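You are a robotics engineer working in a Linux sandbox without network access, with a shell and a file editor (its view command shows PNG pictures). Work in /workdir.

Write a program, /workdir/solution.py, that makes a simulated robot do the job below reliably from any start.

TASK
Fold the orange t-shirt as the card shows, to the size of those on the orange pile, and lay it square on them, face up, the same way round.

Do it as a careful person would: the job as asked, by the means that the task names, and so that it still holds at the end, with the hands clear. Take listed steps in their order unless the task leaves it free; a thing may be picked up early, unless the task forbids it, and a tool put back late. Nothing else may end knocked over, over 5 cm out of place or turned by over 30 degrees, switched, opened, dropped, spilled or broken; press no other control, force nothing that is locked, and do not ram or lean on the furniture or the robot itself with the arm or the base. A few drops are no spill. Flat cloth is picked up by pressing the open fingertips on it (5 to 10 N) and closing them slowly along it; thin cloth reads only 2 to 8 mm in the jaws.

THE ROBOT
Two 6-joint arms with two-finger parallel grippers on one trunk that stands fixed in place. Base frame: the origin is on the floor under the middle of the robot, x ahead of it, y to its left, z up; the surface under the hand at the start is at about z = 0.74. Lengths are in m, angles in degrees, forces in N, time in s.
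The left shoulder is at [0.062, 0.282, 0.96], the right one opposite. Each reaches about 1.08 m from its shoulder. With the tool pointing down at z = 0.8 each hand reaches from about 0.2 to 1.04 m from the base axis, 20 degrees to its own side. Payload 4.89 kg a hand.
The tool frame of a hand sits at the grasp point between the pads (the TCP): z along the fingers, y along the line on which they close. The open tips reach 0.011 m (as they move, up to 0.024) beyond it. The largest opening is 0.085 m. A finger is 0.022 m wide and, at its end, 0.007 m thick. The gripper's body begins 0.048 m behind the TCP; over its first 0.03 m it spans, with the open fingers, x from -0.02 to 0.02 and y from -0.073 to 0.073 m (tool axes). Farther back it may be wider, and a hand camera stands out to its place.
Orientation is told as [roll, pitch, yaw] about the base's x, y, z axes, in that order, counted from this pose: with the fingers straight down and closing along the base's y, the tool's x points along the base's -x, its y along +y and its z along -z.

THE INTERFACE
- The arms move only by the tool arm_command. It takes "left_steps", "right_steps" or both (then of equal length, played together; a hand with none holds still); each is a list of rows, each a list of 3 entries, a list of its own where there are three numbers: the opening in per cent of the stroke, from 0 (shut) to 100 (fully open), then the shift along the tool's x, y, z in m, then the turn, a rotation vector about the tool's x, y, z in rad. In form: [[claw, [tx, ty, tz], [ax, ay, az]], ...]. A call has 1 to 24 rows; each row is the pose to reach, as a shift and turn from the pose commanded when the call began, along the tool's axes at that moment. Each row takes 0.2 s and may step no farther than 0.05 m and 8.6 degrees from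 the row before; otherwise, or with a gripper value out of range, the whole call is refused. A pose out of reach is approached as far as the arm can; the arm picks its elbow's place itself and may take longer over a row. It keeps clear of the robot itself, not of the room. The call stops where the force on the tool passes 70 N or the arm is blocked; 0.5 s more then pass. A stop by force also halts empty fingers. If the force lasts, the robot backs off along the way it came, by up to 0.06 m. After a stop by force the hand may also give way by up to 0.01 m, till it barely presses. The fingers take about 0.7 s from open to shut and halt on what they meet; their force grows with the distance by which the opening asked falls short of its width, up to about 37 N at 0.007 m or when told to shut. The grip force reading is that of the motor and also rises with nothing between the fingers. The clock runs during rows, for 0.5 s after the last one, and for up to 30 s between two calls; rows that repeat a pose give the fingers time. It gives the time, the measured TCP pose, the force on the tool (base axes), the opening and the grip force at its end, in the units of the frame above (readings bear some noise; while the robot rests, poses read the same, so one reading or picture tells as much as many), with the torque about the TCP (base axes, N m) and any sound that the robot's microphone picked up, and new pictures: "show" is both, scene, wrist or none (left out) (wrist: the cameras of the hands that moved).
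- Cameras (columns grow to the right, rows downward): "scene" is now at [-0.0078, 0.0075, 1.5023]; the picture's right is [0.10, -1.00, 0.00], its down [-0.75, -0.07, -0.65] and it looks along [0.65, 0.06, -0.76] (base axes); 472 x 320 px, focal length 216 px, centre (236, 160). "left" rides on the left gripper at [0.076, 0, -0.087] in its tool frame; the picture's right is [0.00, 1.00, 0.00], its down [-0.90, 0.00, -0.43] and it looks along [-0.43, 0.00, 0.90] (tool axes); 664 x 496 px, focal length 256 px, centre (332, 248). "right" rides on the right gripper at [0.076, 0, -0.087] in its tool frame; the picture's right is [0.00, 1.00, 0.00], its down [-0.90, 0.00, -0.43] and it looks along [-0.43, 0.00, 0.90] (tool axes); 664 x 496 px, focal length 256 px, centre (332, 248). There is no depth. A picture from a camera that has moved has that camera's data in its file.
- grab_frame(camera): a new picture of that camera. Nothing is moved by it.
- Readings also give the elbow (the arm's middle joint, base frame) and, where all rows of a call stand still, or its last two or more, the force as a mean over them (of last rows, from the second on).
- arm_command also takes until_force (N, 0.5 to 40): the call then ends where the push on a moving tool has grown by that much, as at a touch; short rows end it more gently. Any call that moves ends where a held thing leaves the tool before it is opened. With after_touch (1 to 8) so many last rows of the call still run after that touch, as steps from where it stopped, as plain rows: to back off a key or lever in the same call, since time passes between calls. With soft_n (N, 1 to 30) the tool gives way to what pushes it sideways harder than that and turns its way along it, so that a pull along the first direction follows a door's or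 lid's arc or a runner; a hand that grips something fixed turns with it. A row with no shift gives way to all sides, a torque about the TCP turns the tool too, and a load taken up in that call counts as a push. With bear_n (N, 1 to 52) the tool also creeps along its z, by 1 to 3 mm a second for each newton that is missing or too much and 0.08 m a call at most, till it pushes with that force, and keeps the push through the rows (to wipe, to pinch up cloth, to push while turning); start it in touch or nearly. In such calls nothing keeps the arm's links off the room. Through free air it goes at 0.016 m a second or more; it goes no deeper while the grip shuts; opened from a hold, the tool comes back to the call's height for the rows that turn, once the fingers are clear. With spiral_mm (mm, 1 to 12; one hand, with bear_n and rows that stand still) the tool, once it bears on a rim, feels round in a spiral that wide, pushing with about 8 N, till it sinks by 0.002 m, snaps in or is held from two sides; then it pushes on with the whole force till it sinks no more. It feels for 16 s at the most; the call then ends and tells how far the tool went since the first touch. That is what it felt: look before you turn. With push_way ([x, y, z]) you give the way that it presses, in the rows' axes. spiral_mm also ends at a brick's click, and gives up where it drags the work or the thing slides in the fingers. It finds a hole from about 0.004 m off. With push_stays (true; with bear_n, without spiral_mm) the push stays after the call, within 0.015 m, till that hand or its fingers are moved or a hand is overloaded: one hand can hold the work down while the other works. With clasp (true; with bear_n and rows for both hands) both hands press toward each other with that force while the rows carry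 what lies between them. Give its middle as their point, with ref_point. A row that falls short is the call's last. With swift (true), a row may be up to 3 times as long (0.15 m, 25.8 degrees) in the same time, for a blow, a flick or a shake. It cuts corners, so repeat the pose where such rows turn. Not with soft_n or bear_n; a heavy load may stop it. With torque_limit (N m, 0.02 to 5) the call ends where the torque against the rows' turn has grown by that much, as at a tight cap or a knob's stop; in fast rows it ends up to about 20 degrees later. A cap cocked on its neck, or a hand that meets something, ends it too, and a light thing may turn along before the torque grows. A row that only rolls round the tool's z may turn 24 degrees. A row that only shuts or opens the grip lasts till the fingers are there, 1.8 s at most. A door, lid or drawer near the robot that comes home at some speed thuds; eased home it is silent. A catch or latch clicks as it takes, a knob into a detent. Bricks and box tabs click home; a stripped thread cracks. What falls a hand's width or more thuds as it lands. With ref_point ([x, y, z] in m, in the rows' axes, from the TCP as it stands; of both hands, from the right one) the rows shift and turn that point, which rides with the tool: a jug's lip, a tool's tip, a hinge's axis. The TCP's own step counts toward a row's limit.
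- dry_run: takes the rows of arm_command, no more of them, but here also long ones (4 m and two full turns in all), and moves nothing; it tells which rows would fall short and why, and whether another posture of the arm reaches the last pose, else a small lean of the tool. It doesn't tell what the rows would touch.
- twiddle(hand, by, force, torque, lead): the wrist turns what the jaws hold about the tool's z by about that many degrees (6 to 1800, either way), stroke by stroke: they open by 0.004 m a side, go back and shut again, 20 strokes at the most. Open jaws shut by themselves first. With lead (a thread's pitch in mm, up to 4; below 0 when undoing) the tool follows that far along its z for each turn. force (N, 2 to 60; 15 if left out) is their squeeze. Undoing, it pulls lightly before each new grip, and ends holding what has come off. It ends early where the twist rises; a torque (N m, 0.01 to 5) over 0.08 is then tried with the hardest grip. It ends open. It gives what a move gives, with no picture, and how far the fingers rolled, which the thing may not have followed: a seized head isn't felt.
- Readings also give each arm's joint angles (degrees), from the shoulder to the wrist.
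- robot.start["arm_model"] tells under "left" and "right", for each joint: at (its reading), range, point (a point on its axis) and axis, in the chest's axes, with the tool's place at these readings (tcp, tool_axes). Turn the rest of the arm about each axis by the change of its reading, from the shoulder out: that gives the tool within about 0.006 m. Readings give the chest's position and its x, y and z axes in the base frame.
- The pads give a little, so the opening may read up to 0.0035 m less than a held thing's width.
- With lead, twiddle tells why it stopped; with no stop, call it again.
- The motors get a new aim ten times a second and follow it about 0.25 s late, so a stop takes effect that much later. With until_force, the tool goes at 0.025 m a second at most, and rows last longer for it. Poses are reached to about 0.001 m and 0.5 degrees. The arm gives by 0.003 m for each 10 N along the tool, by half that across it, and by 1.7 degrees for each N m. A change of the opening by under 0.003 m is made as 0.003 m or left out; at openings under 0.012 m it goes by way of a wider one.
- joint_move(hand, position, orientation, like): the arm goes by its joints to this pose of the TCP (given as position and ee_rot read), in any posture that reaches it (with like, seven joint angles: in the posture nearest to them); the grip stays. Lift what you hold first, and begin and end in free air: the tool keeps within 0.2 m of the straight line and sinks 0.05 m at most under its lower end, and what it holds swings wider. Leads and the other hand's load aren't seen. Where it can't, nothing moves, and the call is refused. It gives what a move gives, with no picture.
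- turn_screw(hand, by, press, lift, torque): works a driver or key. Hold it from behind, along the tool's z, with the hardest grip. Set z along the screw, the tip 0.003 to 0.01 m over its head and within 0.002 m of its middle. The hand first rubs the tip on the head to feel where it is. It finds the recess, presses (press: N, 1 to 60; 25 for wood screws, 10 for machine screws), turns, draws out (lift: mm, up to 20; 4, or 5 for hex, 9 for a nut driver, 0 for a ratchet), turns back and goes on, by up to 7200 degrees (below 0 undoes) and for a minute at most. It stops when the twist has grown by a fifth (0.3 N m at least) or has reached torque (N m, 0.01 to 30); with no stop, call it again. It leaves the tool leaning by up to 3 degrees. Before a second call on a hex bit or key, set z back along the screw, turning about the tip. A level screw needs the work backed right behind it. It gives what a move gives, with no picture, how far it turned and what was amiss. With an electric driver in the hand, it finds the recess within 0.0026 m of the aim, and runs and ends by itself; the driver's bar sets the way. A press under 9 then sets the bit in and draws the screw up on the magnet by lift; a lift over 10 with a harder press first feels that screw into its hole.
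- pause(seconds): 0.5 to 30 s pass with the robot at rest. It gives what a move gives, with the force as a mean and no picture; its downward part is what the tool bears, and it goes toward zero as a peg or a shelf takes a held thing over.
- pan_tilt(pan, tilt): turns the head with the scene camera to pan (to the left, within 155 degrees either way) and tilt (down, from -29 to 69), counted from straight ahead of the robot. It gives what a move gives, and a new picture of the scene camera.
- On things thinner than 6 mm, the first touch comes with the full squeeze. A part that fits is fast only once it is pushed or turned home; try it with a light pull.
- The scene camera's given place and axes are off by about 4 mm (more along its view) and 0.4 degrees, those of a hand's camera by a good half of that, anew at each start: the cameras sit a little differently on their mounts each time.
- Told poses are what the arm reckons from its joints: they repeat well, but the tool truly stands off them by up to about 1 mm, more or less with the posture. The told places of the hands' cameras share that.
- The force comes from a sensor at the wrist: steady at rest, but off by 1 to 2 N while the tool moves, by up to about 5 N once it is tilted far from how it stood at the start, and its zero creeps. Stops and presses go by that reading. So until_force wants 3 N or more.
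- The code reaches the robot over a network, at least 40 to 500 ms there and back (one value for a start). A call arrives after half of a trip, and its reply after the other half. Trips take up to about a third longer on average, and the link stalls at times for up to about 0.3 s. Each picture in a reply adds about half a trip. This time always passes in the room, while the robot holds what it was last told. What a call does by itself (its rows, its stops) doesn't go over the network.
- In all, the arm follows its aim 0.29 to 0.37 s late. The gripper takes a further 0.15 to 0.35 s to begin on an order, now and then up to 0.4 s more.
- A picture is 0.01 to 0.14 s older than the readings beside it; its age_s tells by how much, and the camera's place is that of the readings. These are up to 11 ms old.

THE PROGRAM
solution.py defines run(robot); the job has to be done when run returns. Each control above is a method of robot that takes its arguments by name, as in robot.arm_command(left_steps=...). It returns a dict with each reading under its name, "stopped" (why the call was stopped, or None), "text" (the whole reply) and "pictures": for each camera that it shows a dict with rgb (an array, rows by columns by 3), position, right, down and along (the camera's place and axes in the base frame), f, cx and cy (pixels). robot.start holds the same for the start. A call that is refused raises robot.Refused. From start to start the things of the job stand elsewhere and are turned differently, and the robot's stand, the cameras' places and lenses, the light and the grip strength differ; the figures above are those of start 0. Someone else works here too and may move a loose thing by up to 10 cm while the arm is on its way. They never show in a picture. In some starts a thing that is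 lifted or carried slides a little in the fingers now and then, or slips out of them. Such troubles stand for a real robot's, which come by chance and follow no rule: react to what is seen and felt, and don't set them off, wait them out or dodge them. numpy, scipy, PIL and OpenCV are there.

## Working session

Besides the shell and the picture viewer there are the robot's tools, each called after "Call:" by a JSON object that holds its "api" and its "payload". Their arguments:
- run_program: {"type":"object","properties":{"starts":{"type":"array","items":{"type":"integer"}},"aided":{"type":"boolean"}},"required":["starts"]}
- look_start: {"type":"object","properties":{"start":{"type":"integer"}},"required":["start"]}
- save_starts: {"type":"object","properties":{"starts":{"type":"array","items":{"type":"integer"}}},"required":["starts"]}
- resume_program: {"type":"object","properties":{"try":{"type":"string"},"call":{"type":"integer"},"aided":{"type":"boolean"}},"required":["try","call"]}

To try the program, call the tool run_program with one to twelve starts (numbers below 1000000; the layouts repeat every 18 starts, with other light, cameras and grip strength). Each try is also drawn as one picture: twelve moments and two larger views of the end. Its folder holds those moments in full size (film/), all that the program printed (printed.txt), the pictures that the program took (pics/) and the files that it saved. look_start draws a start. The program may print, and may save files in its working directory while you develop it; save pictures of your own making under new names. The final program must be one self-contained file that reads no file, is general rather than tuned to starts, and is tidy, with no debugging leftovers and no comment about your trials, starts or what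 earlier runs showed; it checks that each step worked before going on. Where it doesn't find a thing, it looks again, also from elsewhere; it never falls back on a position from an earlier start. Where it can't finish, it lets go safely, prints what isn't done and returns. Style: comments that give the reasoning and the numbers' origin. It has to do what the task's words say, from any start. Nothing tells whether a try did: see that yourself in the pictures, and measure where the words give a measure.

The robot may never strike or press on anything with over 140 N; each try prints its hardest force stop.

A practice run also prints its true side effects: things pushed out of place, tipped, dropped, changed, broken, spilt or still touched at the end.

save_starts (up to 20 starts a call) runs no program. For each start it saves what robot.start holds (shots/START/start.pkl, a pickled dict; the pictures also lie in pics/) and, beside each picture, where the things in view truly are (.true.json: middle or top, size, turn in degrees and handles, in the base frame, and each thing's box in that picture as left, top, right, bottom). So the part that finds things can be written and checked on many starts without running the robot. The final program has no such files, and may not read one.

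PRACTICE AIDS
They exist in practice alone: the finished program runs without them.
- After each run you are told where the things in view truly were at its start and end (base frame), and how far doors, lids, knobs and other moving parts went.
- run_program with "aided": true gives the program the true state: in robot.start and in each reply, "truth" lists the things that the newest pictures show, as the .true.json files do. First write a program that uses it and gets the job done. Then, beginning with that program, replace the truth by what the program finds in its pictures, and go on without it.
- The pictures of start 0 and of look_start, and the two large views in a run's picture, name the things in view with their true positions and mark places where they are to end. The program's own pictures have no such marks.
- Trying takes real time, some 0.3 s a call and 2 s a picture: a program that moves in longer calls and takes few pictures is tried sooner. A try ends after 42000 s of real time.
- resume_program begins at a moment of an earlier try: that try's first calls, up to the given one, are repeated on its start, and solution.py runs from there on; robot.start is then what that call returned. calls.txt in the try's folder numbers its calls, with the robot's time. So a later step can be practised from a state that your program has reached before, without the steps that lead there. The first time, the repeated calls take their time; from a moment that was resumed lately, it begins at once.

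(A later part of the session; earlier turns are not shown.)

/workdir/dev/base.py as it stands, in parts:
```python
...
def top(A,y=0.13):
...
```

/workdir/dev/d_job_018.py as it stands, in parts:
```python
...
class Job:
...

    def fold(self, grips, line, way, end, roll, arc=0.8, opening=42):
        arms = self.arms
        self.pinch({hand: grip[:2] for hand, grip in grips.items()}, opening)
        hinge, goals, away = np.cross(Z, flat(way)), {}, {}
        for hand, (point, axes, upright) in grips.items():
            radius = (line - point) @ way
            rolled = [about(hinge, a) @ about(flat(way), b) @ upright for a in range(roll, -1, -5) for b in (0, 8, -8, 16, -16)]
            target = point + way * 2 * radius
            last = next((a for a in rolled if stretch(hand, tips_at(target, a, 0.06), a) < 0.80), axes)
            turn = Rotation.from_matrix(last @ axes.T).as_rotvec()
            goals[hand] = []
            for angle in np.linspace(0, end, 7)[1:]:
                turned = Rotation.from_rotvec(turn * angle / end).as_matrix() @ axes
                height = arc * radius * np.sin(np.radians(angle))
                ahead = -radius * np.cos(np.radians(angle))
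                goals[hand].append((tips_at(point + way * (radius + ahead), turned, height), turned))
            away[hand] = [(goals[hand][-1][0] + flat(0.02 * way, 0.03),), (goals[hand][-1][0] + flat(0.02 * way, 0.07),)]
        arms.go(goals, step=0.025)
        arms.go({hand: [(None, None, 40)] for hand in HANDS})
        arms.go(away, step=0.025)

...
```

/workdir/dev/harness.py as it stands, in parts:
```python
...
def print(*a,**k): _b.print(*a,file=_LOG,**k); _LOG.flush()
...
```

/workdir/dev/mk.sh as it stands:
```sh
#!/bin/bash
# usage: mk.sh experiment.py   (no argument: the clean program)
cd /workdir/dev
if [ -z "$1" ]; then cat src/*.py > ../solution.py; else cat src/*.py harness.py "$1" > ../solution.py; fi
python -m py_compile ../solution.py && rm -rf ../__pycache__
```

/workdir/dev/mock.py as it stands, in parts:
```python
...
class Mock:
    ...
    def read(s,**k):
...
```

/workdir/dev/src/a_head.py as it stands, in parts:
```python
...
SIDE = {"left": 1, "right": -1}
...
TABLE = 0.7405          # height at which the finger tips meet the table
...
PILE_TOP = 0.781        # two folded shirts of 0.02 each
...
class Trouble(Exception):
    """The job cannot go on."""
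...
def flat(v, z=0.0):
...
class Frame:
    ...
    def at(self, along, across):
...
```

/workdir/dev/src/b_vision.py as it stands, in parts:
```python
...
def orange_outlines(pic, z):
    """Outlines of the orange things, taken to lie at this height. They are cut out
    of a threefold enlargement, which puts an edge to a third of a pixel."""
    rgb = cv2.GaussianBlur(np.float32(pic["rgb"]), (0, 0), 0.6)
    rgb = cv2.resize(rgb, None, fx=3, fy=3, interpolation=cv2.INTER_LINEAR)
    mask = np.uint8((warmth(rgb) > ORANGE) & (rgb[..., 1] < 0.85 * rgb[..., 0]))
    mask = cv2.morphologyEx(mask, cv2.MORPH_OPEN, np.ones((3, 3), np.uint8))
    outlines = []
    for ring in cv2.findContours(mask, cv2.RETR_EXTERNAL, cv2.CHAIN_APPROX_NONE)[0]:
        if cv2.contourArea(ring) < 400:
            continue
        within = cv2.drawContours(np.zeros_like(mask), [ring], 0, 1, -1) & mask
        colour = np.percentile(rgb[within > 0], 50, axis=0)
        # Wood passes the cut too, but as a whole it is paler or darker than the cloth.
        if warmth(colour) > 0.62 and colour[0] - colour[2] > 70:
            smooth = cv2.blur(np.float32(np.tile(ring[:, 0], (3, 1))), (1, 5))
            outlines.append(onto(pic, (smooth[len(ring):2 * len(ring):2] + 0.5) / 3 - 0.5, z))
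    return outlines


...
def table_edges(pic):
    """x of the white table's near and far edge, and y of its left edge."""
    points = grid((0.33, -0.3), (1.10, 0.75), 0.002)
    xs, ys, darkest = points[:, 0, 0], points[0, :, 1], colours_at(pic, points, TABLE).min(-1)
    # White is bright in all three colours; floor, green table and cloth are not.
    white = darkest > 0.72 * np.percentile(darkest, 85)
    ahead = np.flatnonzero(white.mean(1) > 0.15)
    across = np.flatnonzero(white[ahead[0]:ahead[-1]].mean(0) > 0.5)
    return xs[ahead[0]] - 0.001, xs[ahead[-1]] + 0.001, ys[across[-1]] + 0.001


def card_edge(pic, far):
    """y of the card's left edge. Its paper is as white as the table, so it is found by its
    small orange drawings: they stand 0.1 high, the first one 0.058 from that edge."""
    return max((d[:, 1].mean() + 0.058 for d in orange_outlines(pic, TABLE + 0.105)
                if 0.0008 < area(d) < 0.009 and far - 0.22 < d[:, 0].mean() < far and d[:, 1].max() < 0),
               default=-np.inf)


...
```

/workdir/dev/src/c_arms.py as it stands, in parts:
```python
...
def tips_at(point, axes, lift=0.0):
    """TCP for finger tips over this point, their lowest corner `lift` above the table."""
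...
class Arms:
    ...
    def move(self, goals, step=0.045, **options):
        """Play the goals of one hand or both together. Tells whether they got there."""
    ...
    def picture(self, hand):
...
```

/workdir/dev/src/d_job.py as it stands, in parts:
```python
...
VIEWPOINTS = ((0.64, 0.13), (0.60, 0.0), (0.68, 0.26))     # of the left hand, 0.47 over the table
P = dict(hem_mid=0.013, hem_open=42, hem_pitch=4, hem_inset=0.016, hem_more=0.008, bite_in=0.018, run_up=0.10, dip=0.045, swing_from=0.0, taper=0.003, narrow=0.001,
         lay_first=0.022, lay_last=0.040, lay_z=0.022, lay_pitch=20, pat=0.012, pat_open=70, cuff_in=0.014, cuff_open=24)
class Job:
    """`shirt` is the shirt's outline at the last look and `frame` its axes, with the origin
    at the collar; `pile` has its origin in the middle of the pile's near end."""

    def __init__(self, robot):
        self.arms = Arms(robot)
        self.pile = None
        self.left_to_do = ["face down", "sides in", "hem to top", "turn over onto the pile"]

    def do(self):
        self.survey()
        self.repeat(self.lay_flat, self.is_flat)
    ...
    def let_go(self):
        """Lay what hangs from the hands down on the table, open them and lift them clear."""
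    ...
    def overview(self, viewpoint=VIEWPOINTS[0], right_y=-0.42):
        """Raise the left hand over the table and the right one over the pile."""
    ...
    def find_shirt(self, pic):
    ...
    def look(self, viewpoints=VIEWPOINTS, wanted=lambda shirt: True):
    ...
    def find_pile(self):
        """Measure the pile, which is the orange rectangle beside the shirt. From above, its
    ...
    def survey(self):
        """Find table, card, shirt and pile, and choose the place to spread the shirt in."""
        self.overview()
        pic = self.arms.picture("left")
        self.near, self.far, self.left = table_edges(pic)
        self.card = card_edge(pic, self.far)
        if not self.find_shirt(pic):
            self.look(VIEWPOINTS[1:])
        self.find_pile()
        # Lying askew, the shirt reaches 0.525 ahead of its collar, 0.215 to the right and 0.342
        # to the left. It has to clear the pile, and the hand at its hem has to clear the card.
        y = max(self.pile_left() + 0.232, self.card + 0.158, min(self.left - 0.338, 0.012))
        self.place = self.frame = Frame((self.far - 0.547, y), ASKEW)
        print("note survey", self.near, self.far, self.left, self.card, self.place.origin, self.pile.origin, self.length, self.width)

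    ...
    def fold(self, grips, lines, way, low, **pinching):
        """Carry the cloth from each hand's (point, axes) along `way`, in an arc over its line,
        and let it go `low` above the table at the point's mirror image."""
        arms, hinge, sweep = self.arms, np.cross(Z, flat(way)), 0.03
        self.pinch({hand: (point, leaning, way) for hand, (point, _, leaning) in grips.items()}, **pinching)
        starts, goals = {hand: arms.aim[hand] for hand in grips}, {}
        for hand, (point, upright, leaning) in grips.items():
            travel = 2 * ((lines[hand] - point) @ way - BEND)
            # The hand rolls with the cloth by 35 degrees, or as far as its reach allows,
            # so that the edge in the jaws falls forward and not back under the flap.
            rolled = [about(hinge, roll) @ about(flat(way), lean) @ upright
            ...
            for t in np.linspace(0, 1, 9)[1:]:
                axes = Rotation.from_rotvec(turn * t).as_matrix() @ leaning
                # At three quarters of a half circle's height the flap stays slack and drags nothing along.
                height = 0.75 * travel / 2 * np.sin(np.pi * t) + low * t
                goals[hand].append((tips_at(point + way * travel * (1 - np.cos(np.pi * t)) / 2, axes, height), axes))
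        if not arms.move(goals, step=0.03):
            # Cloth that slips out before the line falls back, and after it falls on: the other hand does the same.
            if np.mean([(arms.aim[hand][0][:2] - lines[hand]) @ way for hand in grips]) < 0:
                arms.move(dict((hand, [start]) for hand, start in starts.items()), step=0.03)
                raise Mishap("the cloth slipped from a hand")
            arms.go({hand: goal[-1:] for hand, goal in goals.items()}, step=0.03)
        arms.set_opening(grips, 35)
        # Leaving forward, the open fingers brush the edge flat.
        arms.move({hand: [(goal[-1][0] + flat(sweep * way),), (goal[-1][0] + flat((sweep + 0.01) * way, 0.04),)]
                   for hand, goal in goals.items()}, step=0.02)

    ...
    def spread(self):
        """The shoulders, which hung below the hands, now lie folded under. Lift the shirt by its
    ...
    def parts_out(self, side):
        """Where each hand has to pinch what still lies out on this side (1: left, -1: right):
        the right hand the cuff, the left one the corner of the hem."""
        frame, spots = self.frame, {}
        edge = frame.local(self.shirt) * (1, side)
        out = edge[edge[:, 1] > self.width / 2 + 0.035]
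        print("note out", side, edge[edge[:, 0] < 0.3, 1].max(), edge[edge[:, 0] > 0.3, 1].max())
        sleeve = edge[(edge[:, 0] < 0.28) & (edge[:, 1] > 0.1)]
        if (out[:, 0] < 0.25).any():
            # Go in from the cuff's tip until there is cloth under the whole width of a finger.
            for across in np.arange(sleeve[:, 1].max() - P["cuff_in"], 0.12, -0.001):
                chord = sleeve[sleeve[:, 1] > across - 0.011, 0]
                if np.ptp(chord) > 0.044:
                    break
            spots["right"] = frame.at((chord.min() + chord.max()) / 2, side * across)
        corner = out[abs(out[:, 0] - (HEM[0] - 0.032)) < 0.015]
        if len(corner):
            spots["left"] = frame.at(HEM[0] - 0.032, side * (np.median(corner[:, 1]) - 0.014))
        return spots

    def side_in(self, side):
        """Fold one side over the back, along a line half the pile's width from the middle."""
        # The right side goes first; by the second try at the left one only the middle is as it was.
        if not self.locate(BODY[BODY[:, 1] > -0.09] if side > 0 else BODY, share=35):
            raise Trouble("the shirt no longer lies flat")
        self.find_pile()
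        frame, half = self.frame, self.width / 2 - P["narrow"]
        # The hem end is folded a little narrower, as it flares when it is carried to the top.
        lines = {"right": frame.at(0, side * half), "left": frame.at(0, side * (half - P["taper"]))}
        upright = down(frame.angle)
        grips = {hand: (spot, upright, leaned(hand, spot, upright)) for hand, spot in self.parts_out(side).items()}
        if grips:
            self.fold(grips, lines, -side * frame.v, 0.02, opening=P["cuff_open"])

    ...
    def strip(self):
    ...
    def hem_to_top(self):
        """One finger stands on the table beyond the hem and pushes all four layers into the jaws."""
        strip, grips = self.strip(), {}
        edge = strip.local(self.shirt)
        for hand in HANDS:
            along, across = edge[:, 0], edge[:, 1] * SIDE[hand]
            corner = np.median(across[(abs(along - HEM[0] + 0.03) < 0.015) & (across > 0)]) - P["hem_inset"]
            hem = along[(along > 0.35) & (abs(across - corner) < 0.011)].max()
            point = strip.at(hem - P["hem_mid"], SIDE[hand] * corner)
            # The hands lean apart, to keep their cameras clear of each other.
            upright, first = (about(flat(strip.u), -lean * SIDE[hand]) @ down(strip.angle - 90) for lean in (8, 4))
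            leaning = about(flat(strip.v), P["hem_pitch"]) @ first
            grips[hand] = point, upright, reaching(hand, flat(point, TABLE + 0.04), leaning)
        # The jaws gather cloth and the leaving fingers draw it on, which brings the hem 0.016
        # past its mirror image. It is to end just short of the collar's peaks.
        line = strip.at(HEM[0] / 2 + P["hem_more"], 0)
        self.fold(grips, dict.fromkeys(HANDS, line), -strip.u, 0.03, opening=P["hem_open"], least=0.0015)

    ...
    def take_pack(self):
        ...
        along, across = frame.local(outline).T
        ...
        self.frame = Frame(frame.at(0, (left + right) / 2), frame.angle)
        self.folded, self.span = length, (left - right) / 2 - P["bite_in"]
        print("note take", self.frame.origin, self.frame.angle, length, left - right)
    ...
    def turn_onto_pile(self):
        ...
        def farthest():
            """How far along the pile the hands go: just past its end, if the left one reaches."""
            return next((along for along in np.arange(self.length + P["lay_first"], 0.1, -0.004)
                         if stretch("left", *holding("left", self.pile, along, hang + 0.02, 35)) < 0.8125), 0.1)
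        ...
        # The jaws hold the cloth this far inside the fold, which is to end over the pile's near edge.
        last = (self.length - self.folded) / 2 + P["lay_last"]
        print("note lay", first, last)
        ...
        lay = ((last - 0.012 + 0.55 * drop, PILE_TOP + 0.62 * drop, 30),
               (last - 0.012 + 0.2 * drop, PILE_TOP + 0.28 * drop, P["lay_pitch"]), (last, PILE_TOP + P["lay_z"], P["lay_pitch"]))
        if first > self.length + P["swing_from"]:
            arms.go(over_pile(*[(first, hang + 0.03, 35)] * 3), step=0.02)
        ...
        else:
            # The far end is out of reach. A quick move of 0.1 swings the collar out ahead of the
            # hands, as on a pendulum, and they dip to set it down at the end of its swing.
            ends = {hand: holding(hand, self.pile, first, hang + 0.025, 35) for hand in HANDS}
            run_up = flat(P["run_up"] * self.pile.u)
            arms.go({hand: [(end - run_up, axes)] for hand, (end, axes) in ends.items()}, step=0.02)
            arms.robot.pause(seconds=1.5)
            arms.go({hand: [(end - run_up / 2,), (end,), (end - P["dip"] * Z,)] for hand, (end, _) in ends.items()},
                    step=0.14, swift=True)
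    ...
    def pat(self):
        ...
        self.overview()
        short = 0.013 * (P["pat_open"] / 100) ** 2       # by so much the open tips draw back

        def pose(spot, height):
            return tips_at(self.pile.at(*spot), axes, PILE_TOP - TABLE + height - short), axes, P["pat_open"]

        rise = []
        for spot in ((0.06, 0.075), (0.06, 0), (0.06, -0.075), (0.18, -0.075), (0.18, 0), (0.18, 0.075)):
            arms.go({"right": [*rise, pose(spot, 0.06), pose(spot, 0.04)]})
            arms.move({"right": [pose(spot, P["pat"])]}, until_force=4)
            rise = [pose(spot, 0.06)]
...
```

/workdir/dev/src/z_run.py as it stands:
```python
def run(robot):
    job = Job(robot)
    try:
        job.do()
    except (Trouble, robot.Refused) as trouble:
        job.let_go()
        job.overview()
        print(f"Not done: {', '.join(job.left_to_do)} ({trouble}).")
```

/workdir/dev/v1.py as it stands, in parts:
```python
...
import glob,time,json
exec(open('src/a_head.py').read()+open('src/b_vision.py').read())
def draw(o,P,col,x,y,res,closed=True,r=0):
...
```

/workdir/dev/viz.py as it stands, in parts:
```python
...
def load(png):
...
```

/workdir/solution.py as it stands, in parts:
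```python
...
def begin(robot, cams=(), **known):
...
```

```bash
cd /workdir/dev; mkdir -p src_029 && cp src/*.py src_029/ && python - <<'EOF'
import re
p='src/d_job.py'; s=open(p).read()
def rep(a,b,n=1):
    global s
    assert s.count(a)==n,(a,s.count(a))
    s=s.replace(a,b)
# drop the notes and the table of parameters
s=re.sub(r'^ *print\("note .*\n','',s,flags=re.M)
s=re.sub(r'^P = dict\(.*\n.*\n','',s,flags=re.M)
rep('''    """`shirt` is the shirt's outline at the last look and `frame` its axes, with the origin
    at the collar; `pile` has its origin in the middle of the pile's near end."""
''','''    """The card's steps, and what has been seen of the room.

    `near`, `far` and `left` are the table's edges and `card` is the card's left edge.
    `shirt` is the shirt's outline in the last picture (`view`), `frame` its axes with the
    origin at the collar, and `place` where it is to be spread. `pile` has its origin in the
    middle of the pile's near end; `length` and `width` are the pile's size.
    """
''')
rep('''        self.overview()
        pic = self.arms.picture("left")
        self.near, self.far, self.left = table_edges(pic)
        self.card = card_edge(pic, self.far)
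        if not self.find_shirt(pic):
            self.look(VIEWPOINTS[1:])
        self.find_pile()
''','''        for viewpoint in VIEWPOINTS:
            self.overview(viewpoint)
            pic = self.arms.picture("left")
            edges = table_edges(pic)
            if edges:
                self.near, self.far, self.left = edges
                self.card = card_edge(pic, self.far)
                if self.card is not None and self.find_shirt(pic):
                    break
        else:
            raise Trouble("table, card and shirt are not all to be seen")
        self.find_pile()
''')
rep('''        """Carry the cloth from each hand's (point, axes) along `way`, in an arc over its line,
        and let it go `low` above the table at the point's mirror image."""''',
'''        """Carry the cloth from each hand's point along `way`, in an arc over that hand's line,
        and let it go `low` above the table at the point's mirror image. A grip is given as
        (point, axes with the fingers upright, axes as they lean for the pinch)."""''')
rep('arms.move(dict((hand, [start]) for hand, start in starts.items()), step=0.03)','arms.move({hand: [start] for hand, start in starts.items()}, step=0.03)')
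rep('''sleeve[:, 1].max() - P["cuff_in"]''','''sleeve[:, 1].max() - 0.014''')
rep('''        frame, half = self.frame, self.width / 2 - P["narrow"]
        # The hem end is folded a little narrower, as it flares when it is carried to the top.
        lines = {"right": frame.at(0, side * half), "left": frame.at(0, side * (half - P["taper"]))}
''','''        # The folds spread by some 0.003 as they settle, and by as much again at the hem end,
        # which flares when it is carried to the top.
        frame, half = self.frame, self.width / 2 - 0.003
        lines = {"right": frame.at(0, side * half), "left": frame.at(0, side * (half - 0.003))}
''')
rep('opening=P["cuff_open"]','opening=24')
rep('''(across > 0)]) - P["hem_inset"]''','''(across > 0)]) - 0.016''')
rep('''            point = strip.at(hem - P["hem_mid"], SIDE[hand] * corner)
''','''            # The open tips are 0.036 apart, so the far one comes down 0.005 beyond the hem.
            point = strip.at(hem - 0.013, SIDE[hand] * corner)
''')
rep('P["hem_pitch"]','4')
rep('P["hem_more"]','0.008')
rep('opening=P["hem_open"]','opening=42')
rep('''(left - right) / 2 - P["bite_in"]''','''(left - right) / 2 - 0.019''')
rep('''self.length + P["lay_first"]''','''self.length + 0.028''')
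rep('''P["lay_last"]''','''0.040''')
rep('''               (last - 0.012 + 0.2 * drop, PILE_TOP + 0.28 * drop, P["lay_pitch"]), (last, PILE_TOP + P["lay_z"], P["lay_pitch"]))
        if first > self.length + P["swing_from"]:''','''               (last - 0.012 + 0.2 * drop, PILE_TOP + 0.28 * drop, 20), (last, PILE_TOP + 0.022, 20))
        if first > self.length:''')
rep('''            # The far end is out of reach. A quick move of 0.1 swings the collar out ahead of the
            # hands, as on a pendulum, and they dip to set it down at the end of its swing.
''','''            # The far end is out of reach. A quick move swings the collar out ahead of the hands,
            # as on a pendulum, and they dip to set it down at the end of its swing. The more
            # they fall short, the longer the move and the deeper the dip.
            short = min((self.length - first) / 0.033, 1)
            run_up, dip = flat((0.07 + 0.03 * short) * self.pile.u), (0.045 + 0.02 * short) * Z
''')
rep('''            run_up = flat(P["run_up"] * self.pile.u)
''','')
rep('''(end - P["dip"] * Z,)''','''(end - dip,)''')
rep('''        short = 0.013 * (P["pat_open"] / 100) ** 2       # by so much the open tips draw back

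        def pose(spot, height):
            return tips_at(self.pile.at(*spot), axes, PILE_TOP - TABLE + height - short), axes, P["pat_open"]
''','''
        def pose(spot, height):
            """At this opening the tips are 0.06 apart and drawn back by 0.006."""
            return tips_at(self.pile.at(*spot), axes, PILE_TOP - TABLE + height - 0.0064), axes, 70
''')
rep('''P["pat"]''','0.012')
assert 'P["' not in s
open(p,'w').write(s)

p='src/b_vision.py'; s=open(p).read()
rep('np.percentile(rgb[within > 0], 50, axis=0)','np.median(rgb[within > 0], axis=0)')
rep('''"""x of the white table's near and far edge, and y of its left edge."""''','''"""x of the white table's near and far edge and y of its left edge; or None."""''')
rep('''    across = np.flatnonzero(white[ahead[0]:ahead[-1]].mean(0) > 0.5)
    return xs''','''    if len(ahead) < 200:    # less than 0.4 deep
        return None
    across = np.flatnonzero(white[ahead[0]:ahead[-1]].mean(0) > 0.5)
    return xs''')
rep('''"""y of the card's left edge. Its paper is as white as the table, so it is found by its
    small orange drawings:''','''"""y of the card's left edge, or None. Its paper is as white as the table, so it is found by
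    its small orange drawings:''')
rep('default=-np.inf)','default=None)')
open(p,'w').write(s)
EOF
grep -n "note\|P\[" src/*.py; ls /workdir/shots | wc -l; grep -h "note survey" /workdir/runs/*/log.txt | awk '{print $6}' | sort -g | awk 'NR<=3||/inf/' | head; grep -h "note survey" /workdir/runs/*/log.txt | wc -l; cat mock.py
```

```text
30
-0.3405548048283668
-0.3315866049517991
-0.3297105074406282
24
"""kinematic stand-in: checks rows, reach, joint limits, gaps; draws flat pictures"""
import numpy as np,cv2,json,pickle
from scipy.spatial.transform import Rotation as Rot
from ik2 import joints
from caps import caps,gap
from base import rot,DOWN
LIM=np.array([[-170,170],[-95,112],[2,164],[-66,273],[-170,170],[-175,175]])
EDGE={0:.495,1:.345,2:.345,4:.395,7:.295,9:.495,12:.445,14:.345,17:.495,3:.445,5:.395,6:.395,8:.445,10:.345,11:.445,13:.395,15:.395,16:.395}
def things(i):
    T={}
    for c in ('scene','left','right'):
        for t in json.load(open('/workdir/dev/../shots/%d/pics/000_%s.true.json'%(i,c)))['things']:
            T[t['name']+('top' if t['name'].startswith('folded') and t['centre'][2]>0.76 else '')]=t
    return T
def rect(c,yaw,l,w):
    a=np.radians(yaw); u=np.array([np.cos(a),np.sin(a)]); v=np.array([-u[1],u[0]])
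    return np.array([np.array(c[:2])+i*l/2*u+j*w/2*v for i,j in ((1,1),(-1,1),(-1,-1),(1,-1))])
CRUMPLE=np.load('/workdir/dev/crumple.npy')
class Mock:
    class Refused(Exception): pass
    def __init__(s,i,verbose=False):
        st=pickle.load(open('/workdir/shots/%d/start.pkl'%i,'rb')); s.T=things(i); s.verbose=verbose
        s.pose={h:(np.array(st[h+'_position']),rot(*st[h+'_ee_rot']),100) for h in ('left','right')}
        s.edge=EDGE[i]; s.t=0; s.n=0; s.worst={}; s.rec=[]
        t=s.T['orange t-shirt']; o=np.array(t['own_corners'])[:,:2]; o0=np.array([[0.534,0.212],[0.478,-0.074],[0.702,-0.138],[0.622,0.257]])
        M,_=cv2.estimateAffinePartial2D(o0.astype('f4'),o.astype('f4'),method=cv2.LMEDS); s.shirt=CRUMPLE@M[:,:2].T+M[:,2]; s.shirt_z=0.742
        p=s.T['folded orange t-shirttop']; s.pile=rect(p['centre'],p['yaw']+90,0.235,0.205)
        c=s.T.get('folding card') or dict(centre=[0.87,{7:-0.48,9:-0.26,10:-0.476,11:-0.44,8:-0.45}.get(i,p['centre'][1]+0.03)],yaw=-90)
        s.card=c; a=np.radians(c['yaw']+90); s.cu=np.array([np.cos(a),np.sin(a),0]); s.cv=np.array([-np.sin(a),np.cos(a),0])
        s.cardpts=np.array([np.r_[c['centre'][:2],0.74]+s.cu*t*0.079+s.cv*w+(0,0,0.205*(1-abs(t))) for t in np.linspace(-1,1,31) for w in np.linspace(-.16,.16,23)])
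        from scipy.spatial import cKDTree; s.ctree=cKDTree(s.cardpts)
        s.start=s.read(); s.hook=None; s.ink=True
    def read(s,**k):
        r=dict(time=s.t,stopped=None,text='',pictures={},**k)
        for h,(p,R,c) in s.pose.items():
            r[h+'_position']=p.round(4).tolist(); r[h+'_ee_rot']=Rot.from_matrix(R@DOWN).as_euler('xyz',degrees=True).round(2).tolist()
            r[h+'_wrist_force']=[0,0,k.get('F',0)]; r[h+'_grip_width']=max(0.007,c*0.000853); r[h+'_finger_force']=0
        return r
    def note(s,key,val,txt):
        if key not in s.worst or val>s.worst[key][0]: s.worst[key]=(round(float(val),3),txt)
    def arm_command(s,left_steps=None,right_steps=None,**kw):
        S={h:r for h,r in (('left',left_steps),('right',right_steps)) if r}; s.n+=1
        n=len(next(iter(S.values()))); assert 1<=n<=24 and all(len(r)==n for r in S.values())
        base=dict(s.pose)
        for k in range(n):
            for h,rows in S.items():
                c,t,w=rows[k]; p0,R0,_=base[h]; assert 0<=c<=100
                p=p0+R0@t; R=R0@Rot.from_rotvec(w).as_matrix(); pp,RR,_=s.pose[h]
                rv=np.degrees(Rot.from_matrix(RR.T@R).as_rotvec())
                assert np.linalg.norm(p-pp)<=(0.15 if kw.get('swift') else 0.05) and (np.linalg.norm(rv)<=8.6 or np.linalg.norm(rv[:2])<1e-3 and abs(rv[2])<=24),(k,p-pp,rv)
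                s.pose[h]=(p,R,c); q,D=joints(h,p,R)
                s.note('D '+h,D,'call %d row %d'%(s.n,k))
                over=np.maximum(LIM[:,0]-q,q-LIM[:,1]); over[2]=q[2]-164; s.note('joint '+h,over.max(),'q%d call %d row %d'%(over.argmax()+1,s.n,k))
                s.note('sing '+h,abs(q[4]-90),'call %d'%s.n)
            s.rec.append((s.n,{h:s.pose[h] for h in s.pose}))
            C={h:caps(h,*s.pose[h][:2])[0] for h in s.pose}
            g=gap(C['left'],C['right']); s.note('-gap',-g[0],'%s call %d row %d'%(g[1],s.n,k))
            for h in S:
                for name,(a,b,r) in C[h].items():
                    P=a+(b-a)*np.linspace(0,1,12)[:,None]
                    s.note('-card',r-s.ctree.query(P)[0].min(),'%s %s call %d row %d'%(h,name,s.n,k))
                    s.note('-lantern',r-np.hypot(np.maximum(s.edge+0.085-P[:,1],0),np.maximum(P[:,2]-0.885,0))[P[:,0]>0.42].min(initial=9),'%s %s call %d row %d'%(h,name,s.n,k))
                    s.note('-wall',P[:,0].max()+r-1.01,'%s %s call %d row %d'%(h,name,s.n,k))
                    if name=='fing': continue
                    d=np.hypot(np.maximum(0.43-P[:,0],0),np.maximum(P[:,2]-0.74,0)).min()-r
                    s.note('-table',-d,'%s %s call %d row %d'%(h,name,s.n,k))
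        if 'bear_n' in kw:
            for h in S:
                p,R,c=s.pose[h]; s.pose[h]=(p+0.001*R[:,2],R,c)
        s.t+=0.2*n+0.5
        if s.hook: s.hook(s)
        r=s.read(F=kw.get('bear_n',0))
        if kw.get('show'):
            for h in S: r['pictures'].update(s.grab_frame(h)['pictures']); s.n-=1
        return r
    def pause(s,seconds): s.t+=seconds; s.n+=1; return s.read()
    def dry_run(s,**k): s.n+=1; return dict(text='every row is in reach')
    def grab_frame(s,camera):
        s.n+=1
        if camera=="scene": return dict(pictures={"scene":dict(position=(0,0,0))})
        p,R,c=s.pose[camera]
        pic=dict(position=p+R@(0.076,0,-0.087),right=R[:,1],down=R@(-0.903,0,-0.43),along=R@(-0.43,0,0.903),f=256.,cx=332.,cy=248.)
        u,v=np.meshgrid(np.arange(664)+.5,np.arange(496)+.5)
        ray=pic['along']+((u-332)/256)[...,None]*pic['right']+((v-248)/256)[...,None]*pic['down']
        img=np.zeros((496,664,3),np.uint8)+np.uint8((95,88,80))
        def paint(poly,z,col):
            P=pic['position'][:2]+ray[...,:2]*((z-pic['position'][2])/np.minimum(ray[...,2],-1e-3))[...,None]
            m=np.zeros((1200,2400),np.uint8); cv2.fillPoly(m,[np.int32(np.c_[poly[:,1]+1.2,poly[:,0]]*1000*8)],255,8,3)
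            k=cv2.remap(m,np.float32((P[...,1]+1.2)*1000),np.float32(P[...,0]*1000),cv2.INTER_LINEAR)>127; img[k]=col
        paint(rect((0.711,s.edge+0.4),0,0.562,0.8),0.74,(95,135,105)); paint(rect((0.711,s.edge-0.52),0,0.562,1.04),0.74,(215,208,200))
        paint(s.pile,0.778,(200,105,45)); paint(s.shirt,s.shirt_z,(200,105,45))
        paint(rect(np.r_[s.card['centre'][:2],0]+0.11*s.cv,0,0.06,0.06),0.845,(200,105,45))
        if s.ink: paint(rect(s.shirt.mean(0),0,0.04,0.04),s.shirt_z,(50,50,70))
        paint(rect(s.pile.mean(0)-(0.04,0),0,0.06,0.06),0.778,(50,50,70))
        pic['rgb']=img
        return dict(pictures={camera:pic},text='')
    def report(s,tag=''):
        print(tag,' | '.join('%s %s %s'%(k,*v) for k,v in sorted(s.worst.items()) if not(k.startswith('sing') and v[0]<55 or k.startswith('joint') and v[0]<-4 or k.startswith('D') and v[0]<0.81 or k=='-gap' and v[0]<-0.06 or k in('-table','-card','-lantern','-wall') and v[0]<-0.015))); s.worst={}
```

```bash
cd /workdir/dev; cat > chk.py <<'EOF'
import glob,numpy as np
from viz import load
exec(''.join(open(f).read() for f in sorted(glob.glob('src/*.py'))))
res={}
for R in sorted(glob.glob('/workdir/runs/*_start*')):
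    n=int(R.split('start')[-1])
    for f in sorted(glob.glob(R+'/pics/*left.png'))[:2]:
        p=load(f)
        if abs(p['position'][2]-1.297)<0.03 and abs(p['position'][1]-0.13)<0.02:
            e=table_edges(p); c=card_edge(p,e[1]) if e else None
            res.setdefault(n%18,[]).append((n,None if c is None else round(c,3), None if e is None else round(e[1]-e[0],2))); break
for k in sorted(res): print(k,res[k][-7:])
EOF
python chk.py | sed 's/np.float64//g'
```

```text
0 [(54, (-0.176), (0.56)), (72, (-0.17), (0.56))]
1 [(55, (-0.327), (0.56)), (73, (-0.332), (0.56)), (109, (-0.329), (0.57)), (91, (-0.325), (0.56))]
2 [(56, (-0.342), (0.56)), (92, (-0.341), (0.56))]
3 [(57, (-0.307), (0.57)), (93, (-0.309), (0.56))]
4 [(58, (-0.249), (0.56)), (76, (-0.247), (0.56))]
5 [(59, (-0.299), (0.56)), (95, (-0.306), (0.56))]
6 [(60, (-0.237), (0.56)), (60, (-0.237), (0.56)), (96, (-0.236), (0.56))]
7 [(61, (-0.338), (0.57)), (79, (-0.329), (0.56)), (115, (-0.325), (0.56)), (133, (-0.327), (0.56)), (151, (-0.323), (0.56)), (97, (-0.33), (0.57))]
8 [(62, (-0.296), (0.56)), (98, (-0.289), (0.56))]
9 [(63, (-0.09), (0.56)), (81, (-0.094), (0.57))]
10 [(64, (-0.311), (0.56)), (82, (-0.309), (0.56))]
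11 [(65, (-0.28), (0.56)), (101, (-0.282), (0.57))]
12 [(66, (-0.25), (0.57))]
13 [(67, (-0.319), (0.56))]
14 [(68, (-0.308), (0.56))]
15 [(69, (-0.259), (0.56))]
16 [(70, (-0.246), (0.56))]
17 [(71, (-0.127), (0.56))]
```

```bash
cd /workdir/dev; python - <<'EOF'
def edit(p,pairs):
    s=open(p).read()
    for a,b in pairs:
        assert s.count(a)==1,(a,s.count(a))
        s=s.replace(a,b)
    open(p,'w').write(s)
edit('src/d_job.py',[('''        for viewpoint in VIEWPOINTS:
            self.overview(viewpoint)
            pic = self.arms.picture("left")
            edges = table_edges(pic)
            if edges:
                self.near, self.far, self.left = edges
                self.card = card_edge(pic, self.far)
                if self.card is not None and self.find_shirt(pic):
                    break
        else:
            raise Trouble("table, card and shirt are not all to be seen")
        self.find_pile()
''','''        edges = None
        for viewpoint in VIEWPOINTS:
            self.overview(viewpoint)
            pic = self.arms.picture("left")
            edges = edges or table_edges(pic)
            # A card that shows from none of these places is not in the way.
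            self.card = card_edge(pic, edges[1]) if edges else -np.inf
            if np.isfinite(self.card):
                break
        if not edges:
            raise Trouble("the table is not to be seen")
        self.near, self.far, self.left = edges
        if not self.find_shirt(pic):
            self.look(VIEWPOINTS[::-1])
        self.find_pile()
''')])
edit('src/b_vision.py',[('''"""y of the card's left edge, or None. Its paper is as white as the table, so it is found by
    its small orange drawings:''','''"""y of the card's left edge. Its paper is as white as the table, so it is found by its
    small orange drawings:'''),('default=None)','default=-np.inf)')])
open('src/z_run.py','w').write('''

def run(robot):
    job = Job(robot)
    try:
        job.do()
    # The last three arise where an outline lacks the part that is to be measured.
    except (Trouble, robot.Refused, ValueError, IndexError, TypeError) as trouble:
        job.let_go()
        job.overview()
        print(f"Not done: {', '.join(job.left_to_do)} ({trouble}).")
''')
EOF
tail -c 300 src/d_job.py | cat -A | tail -3; cat > e0.py <<'EOF'
def run(robot):
    job=begin(robot)
    try:
        job.do()
    except Exception as e:
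        import traceback; print(traceback.format_exc()); _b.print('ERR',repr(e))
EOF
python m2.py e0.py 0 1 7 9 2>&1 | tail -30; ./mk.sh; awk 'length>120' ../solution.py | wc -l; python -m pyflakes ../solution.py; wc -l ../solution.py
```

```text
            raise Trouble("the shirt lies on the pile, but its print does not show as the pile's did")$
$
$
  0 hem_to_top -gap -0.05 w3-cam call 59 row 1 | D left 0.81 call 55 row 17
  1 hem_to_top -gap -0.051 w3-cam call 58 row 0
  1 turn_onto_pile D left 0.811 call 75 row 4
  7 hem_to_top -gap -0.052 w3-cam call 59 row 1
  7 turn_onto_pile D left 0.813 call 77 row 1
  9 face_down -card -0.015 right jaw call 7 row 0
  9 spread -card -0.001 right w1 call 22 row 0
  9 side_in -gap -0.053 upper-w2 call 34 row 4
1
983 ../solution.py
python3.13: No module named pyflakes
```

```bash
cd /workdir/dev; python - <<'EOF'
p='src/d_job.py'; s=open(p).read().rstrip('\n')+'\n'; open(p,'w').write(s)
EOF
./mk.sh; awk 'length>120 {print FILENAME": "FNR": "$0}' ../solution.py; tail -18 ../solution.py; cp ../solution.py old/solution_030.py
```

```text
../solution.py: 598:         shares = [agreement(arms.reply["pictures"][hand], self.shirt, pose[0][:2], bare) for hand, pose in poses.items()]
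        edge = self.pile.local(tops[0]) - (self.length / 2, 0)
        over = (abs(edge) - (self.length / 2, self.width / 2)).max()
        ink = print_on(pic, tops[0], z)
        if over > 0.025:
            raise Trouble(f"the shirt lies on the pile, but stands {1000 * over:.0f} mm over its edge")
        if len(ink) < 100 or self.pile.local(ink.mean(0))[0] > self.length / 2:
            raise Trouble("the shirt lies on the pile, but its print does not show as the pile's did")


def run(robot):
    job = Job(robot)
    try:
        job.do()
    # The last three arise where an outline lacks the part that is to be measured.
    except (Trouble, robot.Refused, ValueError, IndexError, TypeError) as trouble:
        job.let_go()
        job.overview()
        print(f"Not done: {', '.join(job.left_to_do)} ({trouble}).")
```

Call:
{"api": "run_program", "payload": {"starts": [216,217,220,223,225,226,228,229,230,231,232,233]}}

```text
start 216: the program ran to its end; ended at 225 s after 96 calls; force stops 0; side effects: none; picture: runs/030_start216/film.png
truly, at the start (base frame, m): orange t-shirt middle [0.636, 0.08, 0.751], its own corners (two of the hem, then the upper outer ends) [[0.534, 0.212, 0.742], [0.478, -0.074, 0.742], [0.702, -0.138, 0.741], [0.622, 0.257, 0.741]], the middle of its top edge [0.808, 0.122, 0.742], 54% lying open; folded orange t-shirt middle [0.584, -0.321, 0.771], turned -86.0 degrees; folded orange t-shirt middle [0.597, -0.325, 0.75], turned -88.0 degrees; lantern stem middle [0.53, 0.616, 0.808], turned -90.0 degrees; teal lantern rib middle [0.732, 0.598, 0.81], turned -180.0 degrees; folding card middle [0.87, -0.339, 0.842], turned -100.0 degrees; teal lantern rib middle [0.732, 0.636, 0.81], turned -180.0 degrees
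truly, at the end (base frame, m): orange t-shirt middle [0.574, -0.32, 0.794], its own corners (two of the hem, then the upper outer ends) [[0.692, -0.26, 0.79], [0.701, -0.368, 0.787], [0.588, -0.286, 0.795], [0.587, -0.349, 0.79]], the middle of its top edge [0.69, -0.303, 0.787], 27% lying open; folded orange t-shirt middle [0.584, -0.321, 0.771], turned -86.0 degrees; folded orange t-shirt middle [0.597, -0.325, 0.75], turned -88.0 degrees; folding card middle [0.87, -0.339, 0.842], turned -100.0 degrees

start 217: the program ran to its end; ended at 224 s after 96 calls; force stops 0; side effects: none; picture: runs/030_start217/film.png
truly, at the start (base frame, m): orange t-shirt middle [0.668, -0.044, 0.751], its own corners (two of the hem, then the upper outer ends) [[0.551, 0.075, 0.742], [0.529, -0.215, 0.742], [0.758, -0.253, 0.741], [0.632, 0.13, 0.741]], the middle of its top edge [0.834, 0.018, 0.742], 54% lying open; folded orange t-shirt middle [0.623, -0.496, 0.771], turned -97.0 degrees; folded orange t-shirt middle [0.632, -0.51, 0.75], turned -99.0 degrees; lantern stem middle [0.53, 0.466, 0.808], turned -90.0 degrees
truly, at the end (base frame, m): orange t-shirt middle [0.607, -0.492, 0.795], its own corners (two of the hem, then the upper outer ends) [[0.723, -0.461, 0.787], [0.709, -0.554, 0.787], [0.669, -0.468, 0.797], [0.656, -0.476, 0.787]], the middle of its top edge [0.726, -0.499, 0.783], 26% lying open; folded orange t-shirt middle [0.623, -0.496, 0.771], turned -97.0 degrees; folded orange t-shirt middle [0.632, -0.51, 0.75], turned -99.0 degrees; folding card middle [0.879, -0.483, 0.842], turned -89.0 degrees

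start 220: the program ran to its end; ended at 233 s after 98 calls; force stops 0; side effects: none; picture: runs/030_start220/film.png
truly, at the start (base frame, m): orange t-shirt middle [0.691, -0.023, 0.751], its own corners (two of the hem, then the upper outer ends) [[0.613, 0.125, 0.742], [0.509, -0.147, 0.742], [0.718, -0.249, 0.741], [0.707, 0.154, 0.741]], the middle of its top edge [0.868, -0.011, 0.742], 54% lying open; folded orange t-shirt middle [0.623, -0.459, 0.771], turned -78.0 degrees; folded orange t-shirt middle [0.637, -0.458, 0.75], turned -81.0 degrees; folding card middle [0.895, -0.405, 0.842], turned -91.0 degrees; lantern stem middle [0.53, 0.516, 0.808], turned -90.0 degrees; teal lantern rib middle [0.732, 0.498, 0.81], turned -180.0 degrees
truly, at the end (base frame, m): orange t-shirt middle [0.608, -0.459, 0.793], its own corners (two of the hem, then the upper outer ends) [[0.719, -0.38, 0.79], [0.743, -0.495, 0.786], [0.61, -0.419, 0.794], [0.635, -0.508, 0.798]], the middle of its top edge [0.726, -0.432, 0.786], 27% lying open; folded orange t-shirt middle [0.623, -0.459, 0.771], turned -78.0 degrees; folded orange t-shirt middle [0.637, -0.458, 0.75], turned -81.0 degrees; folding card middle [0.895, -0.405, 0.842], turned -91.0 degrees

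start 223: the program ran to its end; ended at 220 s after 98 calls; force stops 0; side effects: none; picture: runs/030_start223/film.png
truly, at the start (base frame, m): orange t-shirt middle [0.634, -0.062, 0.751], its own corners (two of the hem, then the upper outer ends) [[0.531, 0.069, 0.742], [0.478, -0.218, 0.742], [0.702, -0.28, 0.741], [0.618, 0.115, 0.741]], the middle of its top edge [0.806, -0.018, 0.742], 54% lying open; lantern stem middle [0.53, 0.416, 0.808], turned -90.0 degrees; folded orange t-shirt middle [0.628, -0.55, 0.771], turned -90.0 degrees
truly, at the end (base frame, m): orange t-shirt middle [0.613, -0.55, 0.794], its own corners (two of the hem, then the upper outer ends) [[0.704, -0.494, 0.783], [0.72, -0.633, 0.786], [0.67, -0.53, 0.794], [0.621, -0.589, 0.787]], the middle of its top edge [0.74, -0.532, 0.784], 29% lying open; folded orange t-shirt middle [0.628, -0.55, 0.771], turned -90.0 degrees; folded orange t-shirt middle [0.637, -0.558, 0.75], turned -93.0 degrees; folding card middle [0.875, -0.481, 0.842], turned -89.0 degrees

start 225: the program ran to its end; ended at 241 s after 95 calls; force stops 0; side effects: none; picture: runs/030_start225/film.png
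truly, at the start (base frame, m): orange t-shirt middle [0.682, 0.113, 0.751], its own corners (two of the hem, then the upper outer ends) [[0.553, 0.219, 0.742], [0.563, -0.072, 0.742], [0.795, -0.085, 0.741], [0.628, 0.282, 0.741]], the middle of its top edge [0.84, 0.193, 0.742], 54% lying open; folded orange t-shirt middle [0.596, -0.308, 0.771], turned -91.0 degrees; folding card middle [0.863, -0.253, 0.842], turned -86.0 degrees; folded orange t-shirt middle [0.605, -0.318, 0.75], turned -94.0 degrees; lantern stem middle [0.53, 0.616, 0.808], turned -90.0 degrees; teal lantern rib middle [0.732, 0.598, 0.81], turned -180.0 degrees; teal lantern rib middle [0.732, 0.636, 0.81], turned -180.0 degrees; teal lantern rib middle [0.732, 0.674, 0.81], turned -180.0 degrees; stem holder middle [0.53, 0.674, 0.748], turned -90.0 degrees
truly, at the end (base frame, m): orange t-shirt middle [0.58, -0.306, 0.794], its own corners (two of the hem, then the upper outer ends) [[0.713, -0.265, 0.791], [0.71, -0.345, 0.788], [0.58, -0.274, 0.796], [0.6, -0.359, 0.79]], the middle of its top edge [0.696, -0.298, 0.795], 26% lying open; folded orange t-shirt middle [0.596, -0.308, 0.771], turned -91.0 degrees; folded orange t-shirt middle [0.605, -0.318, 0.75], turned -94.0 degrees; folding card middle [0.863, -0.253, 0.842], turned -86.0 degrees

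start 226: the program ran to its end; ended at 240 s after 98 calls; force stops 0; side effects: none; picture: runs/030_start226/film.png
truly, at the start (base frame, m): orange t-shirt middle [0.637, -0.089, 0.751], its own corners (two of the hem, then the upper outer ends) [[0.542, 0.049, 0.742], [0.47, -0.234, 0.742], [0.69, -0.31, 0.741], [0.632, 0.089, 0.741]], the middle of its top edge [0.811, -0.056, 0.742], 54% lying open; folded orange t-shirt middle [0.579, -0.465, 0.771], turned -90.0 degrees; folded orange t-shirt middle [0.589, -0.473, 0.75], turned -93.0 degrees; lantern stem middle [0.53, 0.466, 0.808], turned -90.0 degrees; folding card middle [0.875, -0.462, 0.842], turned -89.0 degrees; teal lantern rib middle [0.732, 0.448, 0.81], turned -180.0 degrees; teal lantern rib middle [0.732, 0.486, 0.81], turned -180.0 degrees
truly, at the end (base frame, m): orange t-shirt middle [0.57, -0.468, 0.794], its own corners (two of the hem, then the upper outer ends) [[0.667, -0.419, 0.799], [0.676, -0.51, 0.792], [0.612, -0.421, 0.794], [0.608, -0.513, 0.791]], the middle of its top edge [0.687, -0.476, 0.783], 27% lying open; folded orange t-shirt middle [0.579, -0.465, 0.771], turned -90.0 degrees; folded orange t-shirt middle [0.589, -0.473, 0.75], turned -93.0 degrees; folding card middle [0.875, -0.462, 0.842], turned -89.0 degrees

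start 228: the program ran to its end; ended at 221 s after 96 calls; force stops 0; side effects: none; picture: runs/030_start228/film.png
truly, at the start (base frame, m): orange t-shirt middle [0.709, 0.075, 0.751], its own corners (two of the hem, then the upper outer ends) [[0.651, 0.232, 0.742], [0.513, -0.025, 0.742], [0.707, -0.152, 0.741], [0.748, 0.249, 0.741]], the middle of its top edge [0.886, 0.064, 0.742], 54% lying open; folded orange t-shirt middle [0.587, -0.39, 0.771], turned -91.0 degrees; folded orange t-shirt middle [0.597, -0.399, 0.75], turned -93.0 degrees; lantern stem middle [0.53, 0.566, 0.808], turned -90.0 degrees; teal lantern rib middle [0.732, 0.548, 0.81], turned -180.0 degrees; folding card middle [0.856, -0.401, 0.842], turned -90.0 degrees
truly, at the end (base frame, m): orange t-shirt middle [0.577, -0.391, 0.793], its own corners (two of the hem, then the upper outer ends) [[0.703, -0.343, 0.791], [0.702, -0.452, 0.786], [0.606, -0.352, 0.795], [0.605, -0.437, 0.791]], the middle of its top edge [0.696, -0.387, 0.792], 27% lying open; folded orange t-shirt middle [0.587, -0.39, 0.771], turned -91.0 degrees; folded orange t-shirt middle [0.597, -0.399, 0.75], turned -93.0 degrees; folding card middle [0.856, -0.401, 0.842], turned -90.0 degrees

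start 229: the program ran to its end; ended at 238 s after 97 calls; force stops 0; side effects: none; picture: runs/030_start229/film.png
truly, at the start (base frame, m): orange t-shirt middle [0.657, 0.01, 0.751], its own corners (two of the hem, then the upper outer ends) [[0.561, 0.146, 0.742], [0.493, -0.137, 0.742], [0.713, -0.211, 0.741], [0.65, 0.187, 0.741]], the middle of its top edge [0.831, 0.045, 0.742], 54% lying open; teal lantern rib middle [0.732, 0.498, 0.81], turned -180.0 degrees; teal lantern rib middle [0.732, 0.536, 0.81], turned -180.0 degrees; lantern stem middle [0.53, 0.516, 0.808], turned -90.0 degrees; folded orange t-shirt middle [0.606, -0.431, 0.771], turned -96.0 degrees; teal lantern rib middle [0.732, 0.574, 0.81], turned -180.0 degrees; folded orange t-shirt middle [0.615, -0.445, 0.75], turned -98.0 degrees; teal lantern rib middle [0.732, 0.612, 0.81], turned -180.0 degrees; rib rack middle [0.735, 0.574, 0.75], turned -90.0 degrees
truly, at the end (base frame, m): orange t-shirt middle [0.594, -0.429, 0.793], its own corners (two of the hem, then the upper outer ends) [[0.726, -0.374, 0.787], [0.711, -0.498, 0.789], [0.609, -0.397, 0.793], [0.604, -0.465, 0.79]], the middle of its top edge [0.712, -0.443, 0.794], 27% lying open; folded orange t-shirt middle [0.606, -0.431, 0.771], turned -96.0 degrees; folded orange t-shirt middle [0.615, -0.445, 0.75], turned -98.0 degrees; folding card middle [0.887, -0.468, 0.842], turned -88.0 degrees

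start 230: the program ran to its end; ended at 221 s after 96 calls; force stops 0; side effects: none; picture: runs/030_start230/film.png
truly, at the start (base frame, m): orange t-shirt middle [0.68, -0.047, 0.751], its own corners (two of the hem, then the upper outer ends) [[0.552, 0.061, 0.742], [0.558, -0.23, 0.742], [0.789, -0.246, 0.741], [0.628, 0.123, 0.741]], the middle of its top edge [0.839, 0.031, 0.742], 54% lying open; folded orange t-shirt middle [0.592, -0.451, 0.771], turned -94.0 degrees; folded orange t-shirt middle [0.601, -0.463, 0.75], turned -97.0 degrees; folding card middle [0.857, -0.464, 0.842], turned -88.0 degrees; lantern stem middle [0.53, 0.466, 0.808], turned -90.0 degrees
truly, at the end (base frame, m): orange t-shirt middle [0.588, -0.45, 0.793], its own corners (two of the hem, then the upper outer ends) [[0.703, -0.38, 0.785], [0.689, -0.514, 0.787], [0.645, -0.408, 0.795], [0.631, -0.493, 0.791]], the middle of its top edge [0.716, -0.46, 0.778], 28% lying open; folded orange t-shirt middle [0.592, -0.451, 0.771], turned -94.0 degrees; folded orange t-shirt middle [0.601, -0.463, 0.75], turned -97.0 degrees; folding card middle [0.857, -0.464, 0.842], turned -88.0 degrees

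start 231: the program ran to its end; ended at 221 s after 96 calls; force stops 0; side effects: none; picture: runs/030_start231/film.png
truly, at the start (base frame, m): orange t-shirt middle [0.642, -0.001, 0.751], its own corners (two of the hem, then the upper outer ends) [[0.525, 0.119, 0.742], [0.502, -0.172, 0.742], [0.732, -0.21, 0.741], [0.607, 0.173, 0.741]], the middle of its top edge [0.808, 0.061, 0.742], 54% lying open; folded orange t-shirt middle [0.6, -0.377, 0.771], turned -96.0 degrees; folding card middle [0.859, -0.42, 0.842], turned -90.0 degrees; folded orange t-shirt middle [0.609, -0.392, 0.75], turned -99.0 degrees; teal lantern rib middle [0.732, 0.498, 0.81], turned -180.0 degrees; lantern stem middle [0.53, 0.516, 0.808], turned -90.0 degrees; teal lantern rib middle [0.732, 0.536, 0.81], turned -180.0 degrees; teal lantern rib middle [0.732, 0.574, 0.81], turned -180.0 degrees; stem holder middle [0.53, 0.574, 0.748], turned -90.0 degrees; teal lantern rib middle [0.732, 0.612, 0.81], turned -180.0 degrees
truly, at the end (base frame, m): orange t-shirt middle [0.594, -0.371, 0.793], its own corners (two of the hem, then the upper outer ends) [[0.711, -0.327, 0.791], [0.702, -0.45, 0.789], [0.654, -0.338, 0.799], [0.601, -0.411, 0.788]], the middle of its top edge [0.715, -0.374, 0.785], 28% lying open; folded orange t-shirt middle [0.6, -0.377, 0.771], turned -96.0 degrees; folded orange t-shirt middle [0.609, -0.392, 0.75], turned -99.0 degrees; folding card middle [0.859, -0.42, 0.842], turned -90.0 degrees

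start 232: the program ran to its end; ended at 270 s after 99 calls; force stops 0; side effects: none; picture: runs/030_start232/film.png
truly, at the start (base frame, m): orange t-shirt middle [0.687, -0.014, 0.751], its own corners (two of the hem, then the upper outer ends) [[0.56, 0.094, 0.742], [0.564, -0.197, 0.742], [0.796, -0.213, 0.741], [0.636, 0.157, 0.741]], the middle of its top edge [0.846, 0.063, 0.742], 54% lying open; folded orange t-shirt middle [0.598, -0.41, 0.771], turned -89.0 degrees; folded orange t-shirt middle [0.607, -0.418, 0.75], turned -92.0 degrees; folding card middle [0.883, -0.403, 0.842], turned -87.0 degrees; lantern stem middle [0.53, 0.516, 0.808], turned -90.0 degrees
truly, at the end (base frame, m): orange t-shirt middle [0.578, -0.407, 0.794], its own corners (two of the hem, then the upper outer ends) [[0.696, -0.354, 0.787], [0.688, -0.462, 0.791], [0.604, -0.365, 0.801], [0.582, -0.452, 0.79]], the middle of its top edge [0.697, -0.4, 0.783], 27% lying open; folded orange t-shirt middle [0.598, -0.41, 0.771], turned -89.0 degrees; folded orange t-shirt middle [0.607, -0.418, 0.75], turned -92.0 degrees; folding card middle [0.883, -0.403, 0.842], turned -87.0 degrees

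start 233: the program ran to its end; ended at 220 s after 96 calls; force stops 0; side effects: none; picture: runs/030_start233/film.png
truly, at the start (base frame, m): orange t-shirt middle [0.724, 0.108, 0.751], its own corners (two of the hem, then the upper outer ends) [[0.645, 0.255, 0.742], [0.543, -0.018, 0.742], [0.753, -0.118, 0.741], [0.739, 0.285, 0.741]], the middle of its top edge [0.901, 0.122, 0.742], 54% lying open; folded orange t-shirt middle [0.599, -0.322, 0.771], turned -83.0 degrees; folded orange t-shirt middle [0.613, -0.323, 0.75], turned -85.0 degrees; teal lantern rib middle [0.732, 0.598, 0.81], turned -180.0 degrees; folding card middle [0.868, -0.286, 0.842], turned -87.0 degrees; teal lantern rib middle [0.732, 0.636, 0.81], turned -180.0 degrees; lantern stem middle [0.53, 0.616, 0.808], turned -90.0 degrees; teal lantern rib middle [0.732, 0.674, 0.81], turned -180.0 degrees; teal lantern rib middle [0.732, 0.712, 0.81], turned -180.0 degrees; rib rack middle [0.735, 0.674, 0.75], turned -90.0 degrees
truly, at the end (base frame, m): orange t-shirt middle [0.586, -0.32, 0.794], its own corners (two of the hem, then the upper outer ends) [[0.692, -0.26, 0.786], [0.697, -0.372, 0.794], [0.629, -0.274, 0.803], [0.599, -0.366, 0.79]], the middle of its top edge [0.703, -0.294, 0.783], 27% lying open; folded orange t-shirt middle [0.599, -0.322, 0.771], turned -83.0 degrees; folded orange t-shirt middle [0.613, -0.323, 0.75], turned -85.0 degrees; folding card middle [0.868, -0.286, 0.842], turned -87.0 degrees
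```

```bash
cd /workdir/dev; for d in ../runs/030_*; do echo "$d: $(cat $d/printed.txt | head -3)"; done; python fin.py '030_*' 4 0.95
```

```text
../runs/030_start216: 
../runs/030_start217: 
../runs/030_start220: 
../runs/030_start223: 
../runs/030_start225: 
../runs/030_start226: 
../runs/030_start228: 
../runs/030_start229: 
../runs/030_start230: 
../runs/030_start231: 
../runs/030_start232: 
../runs/030_start233: 
```

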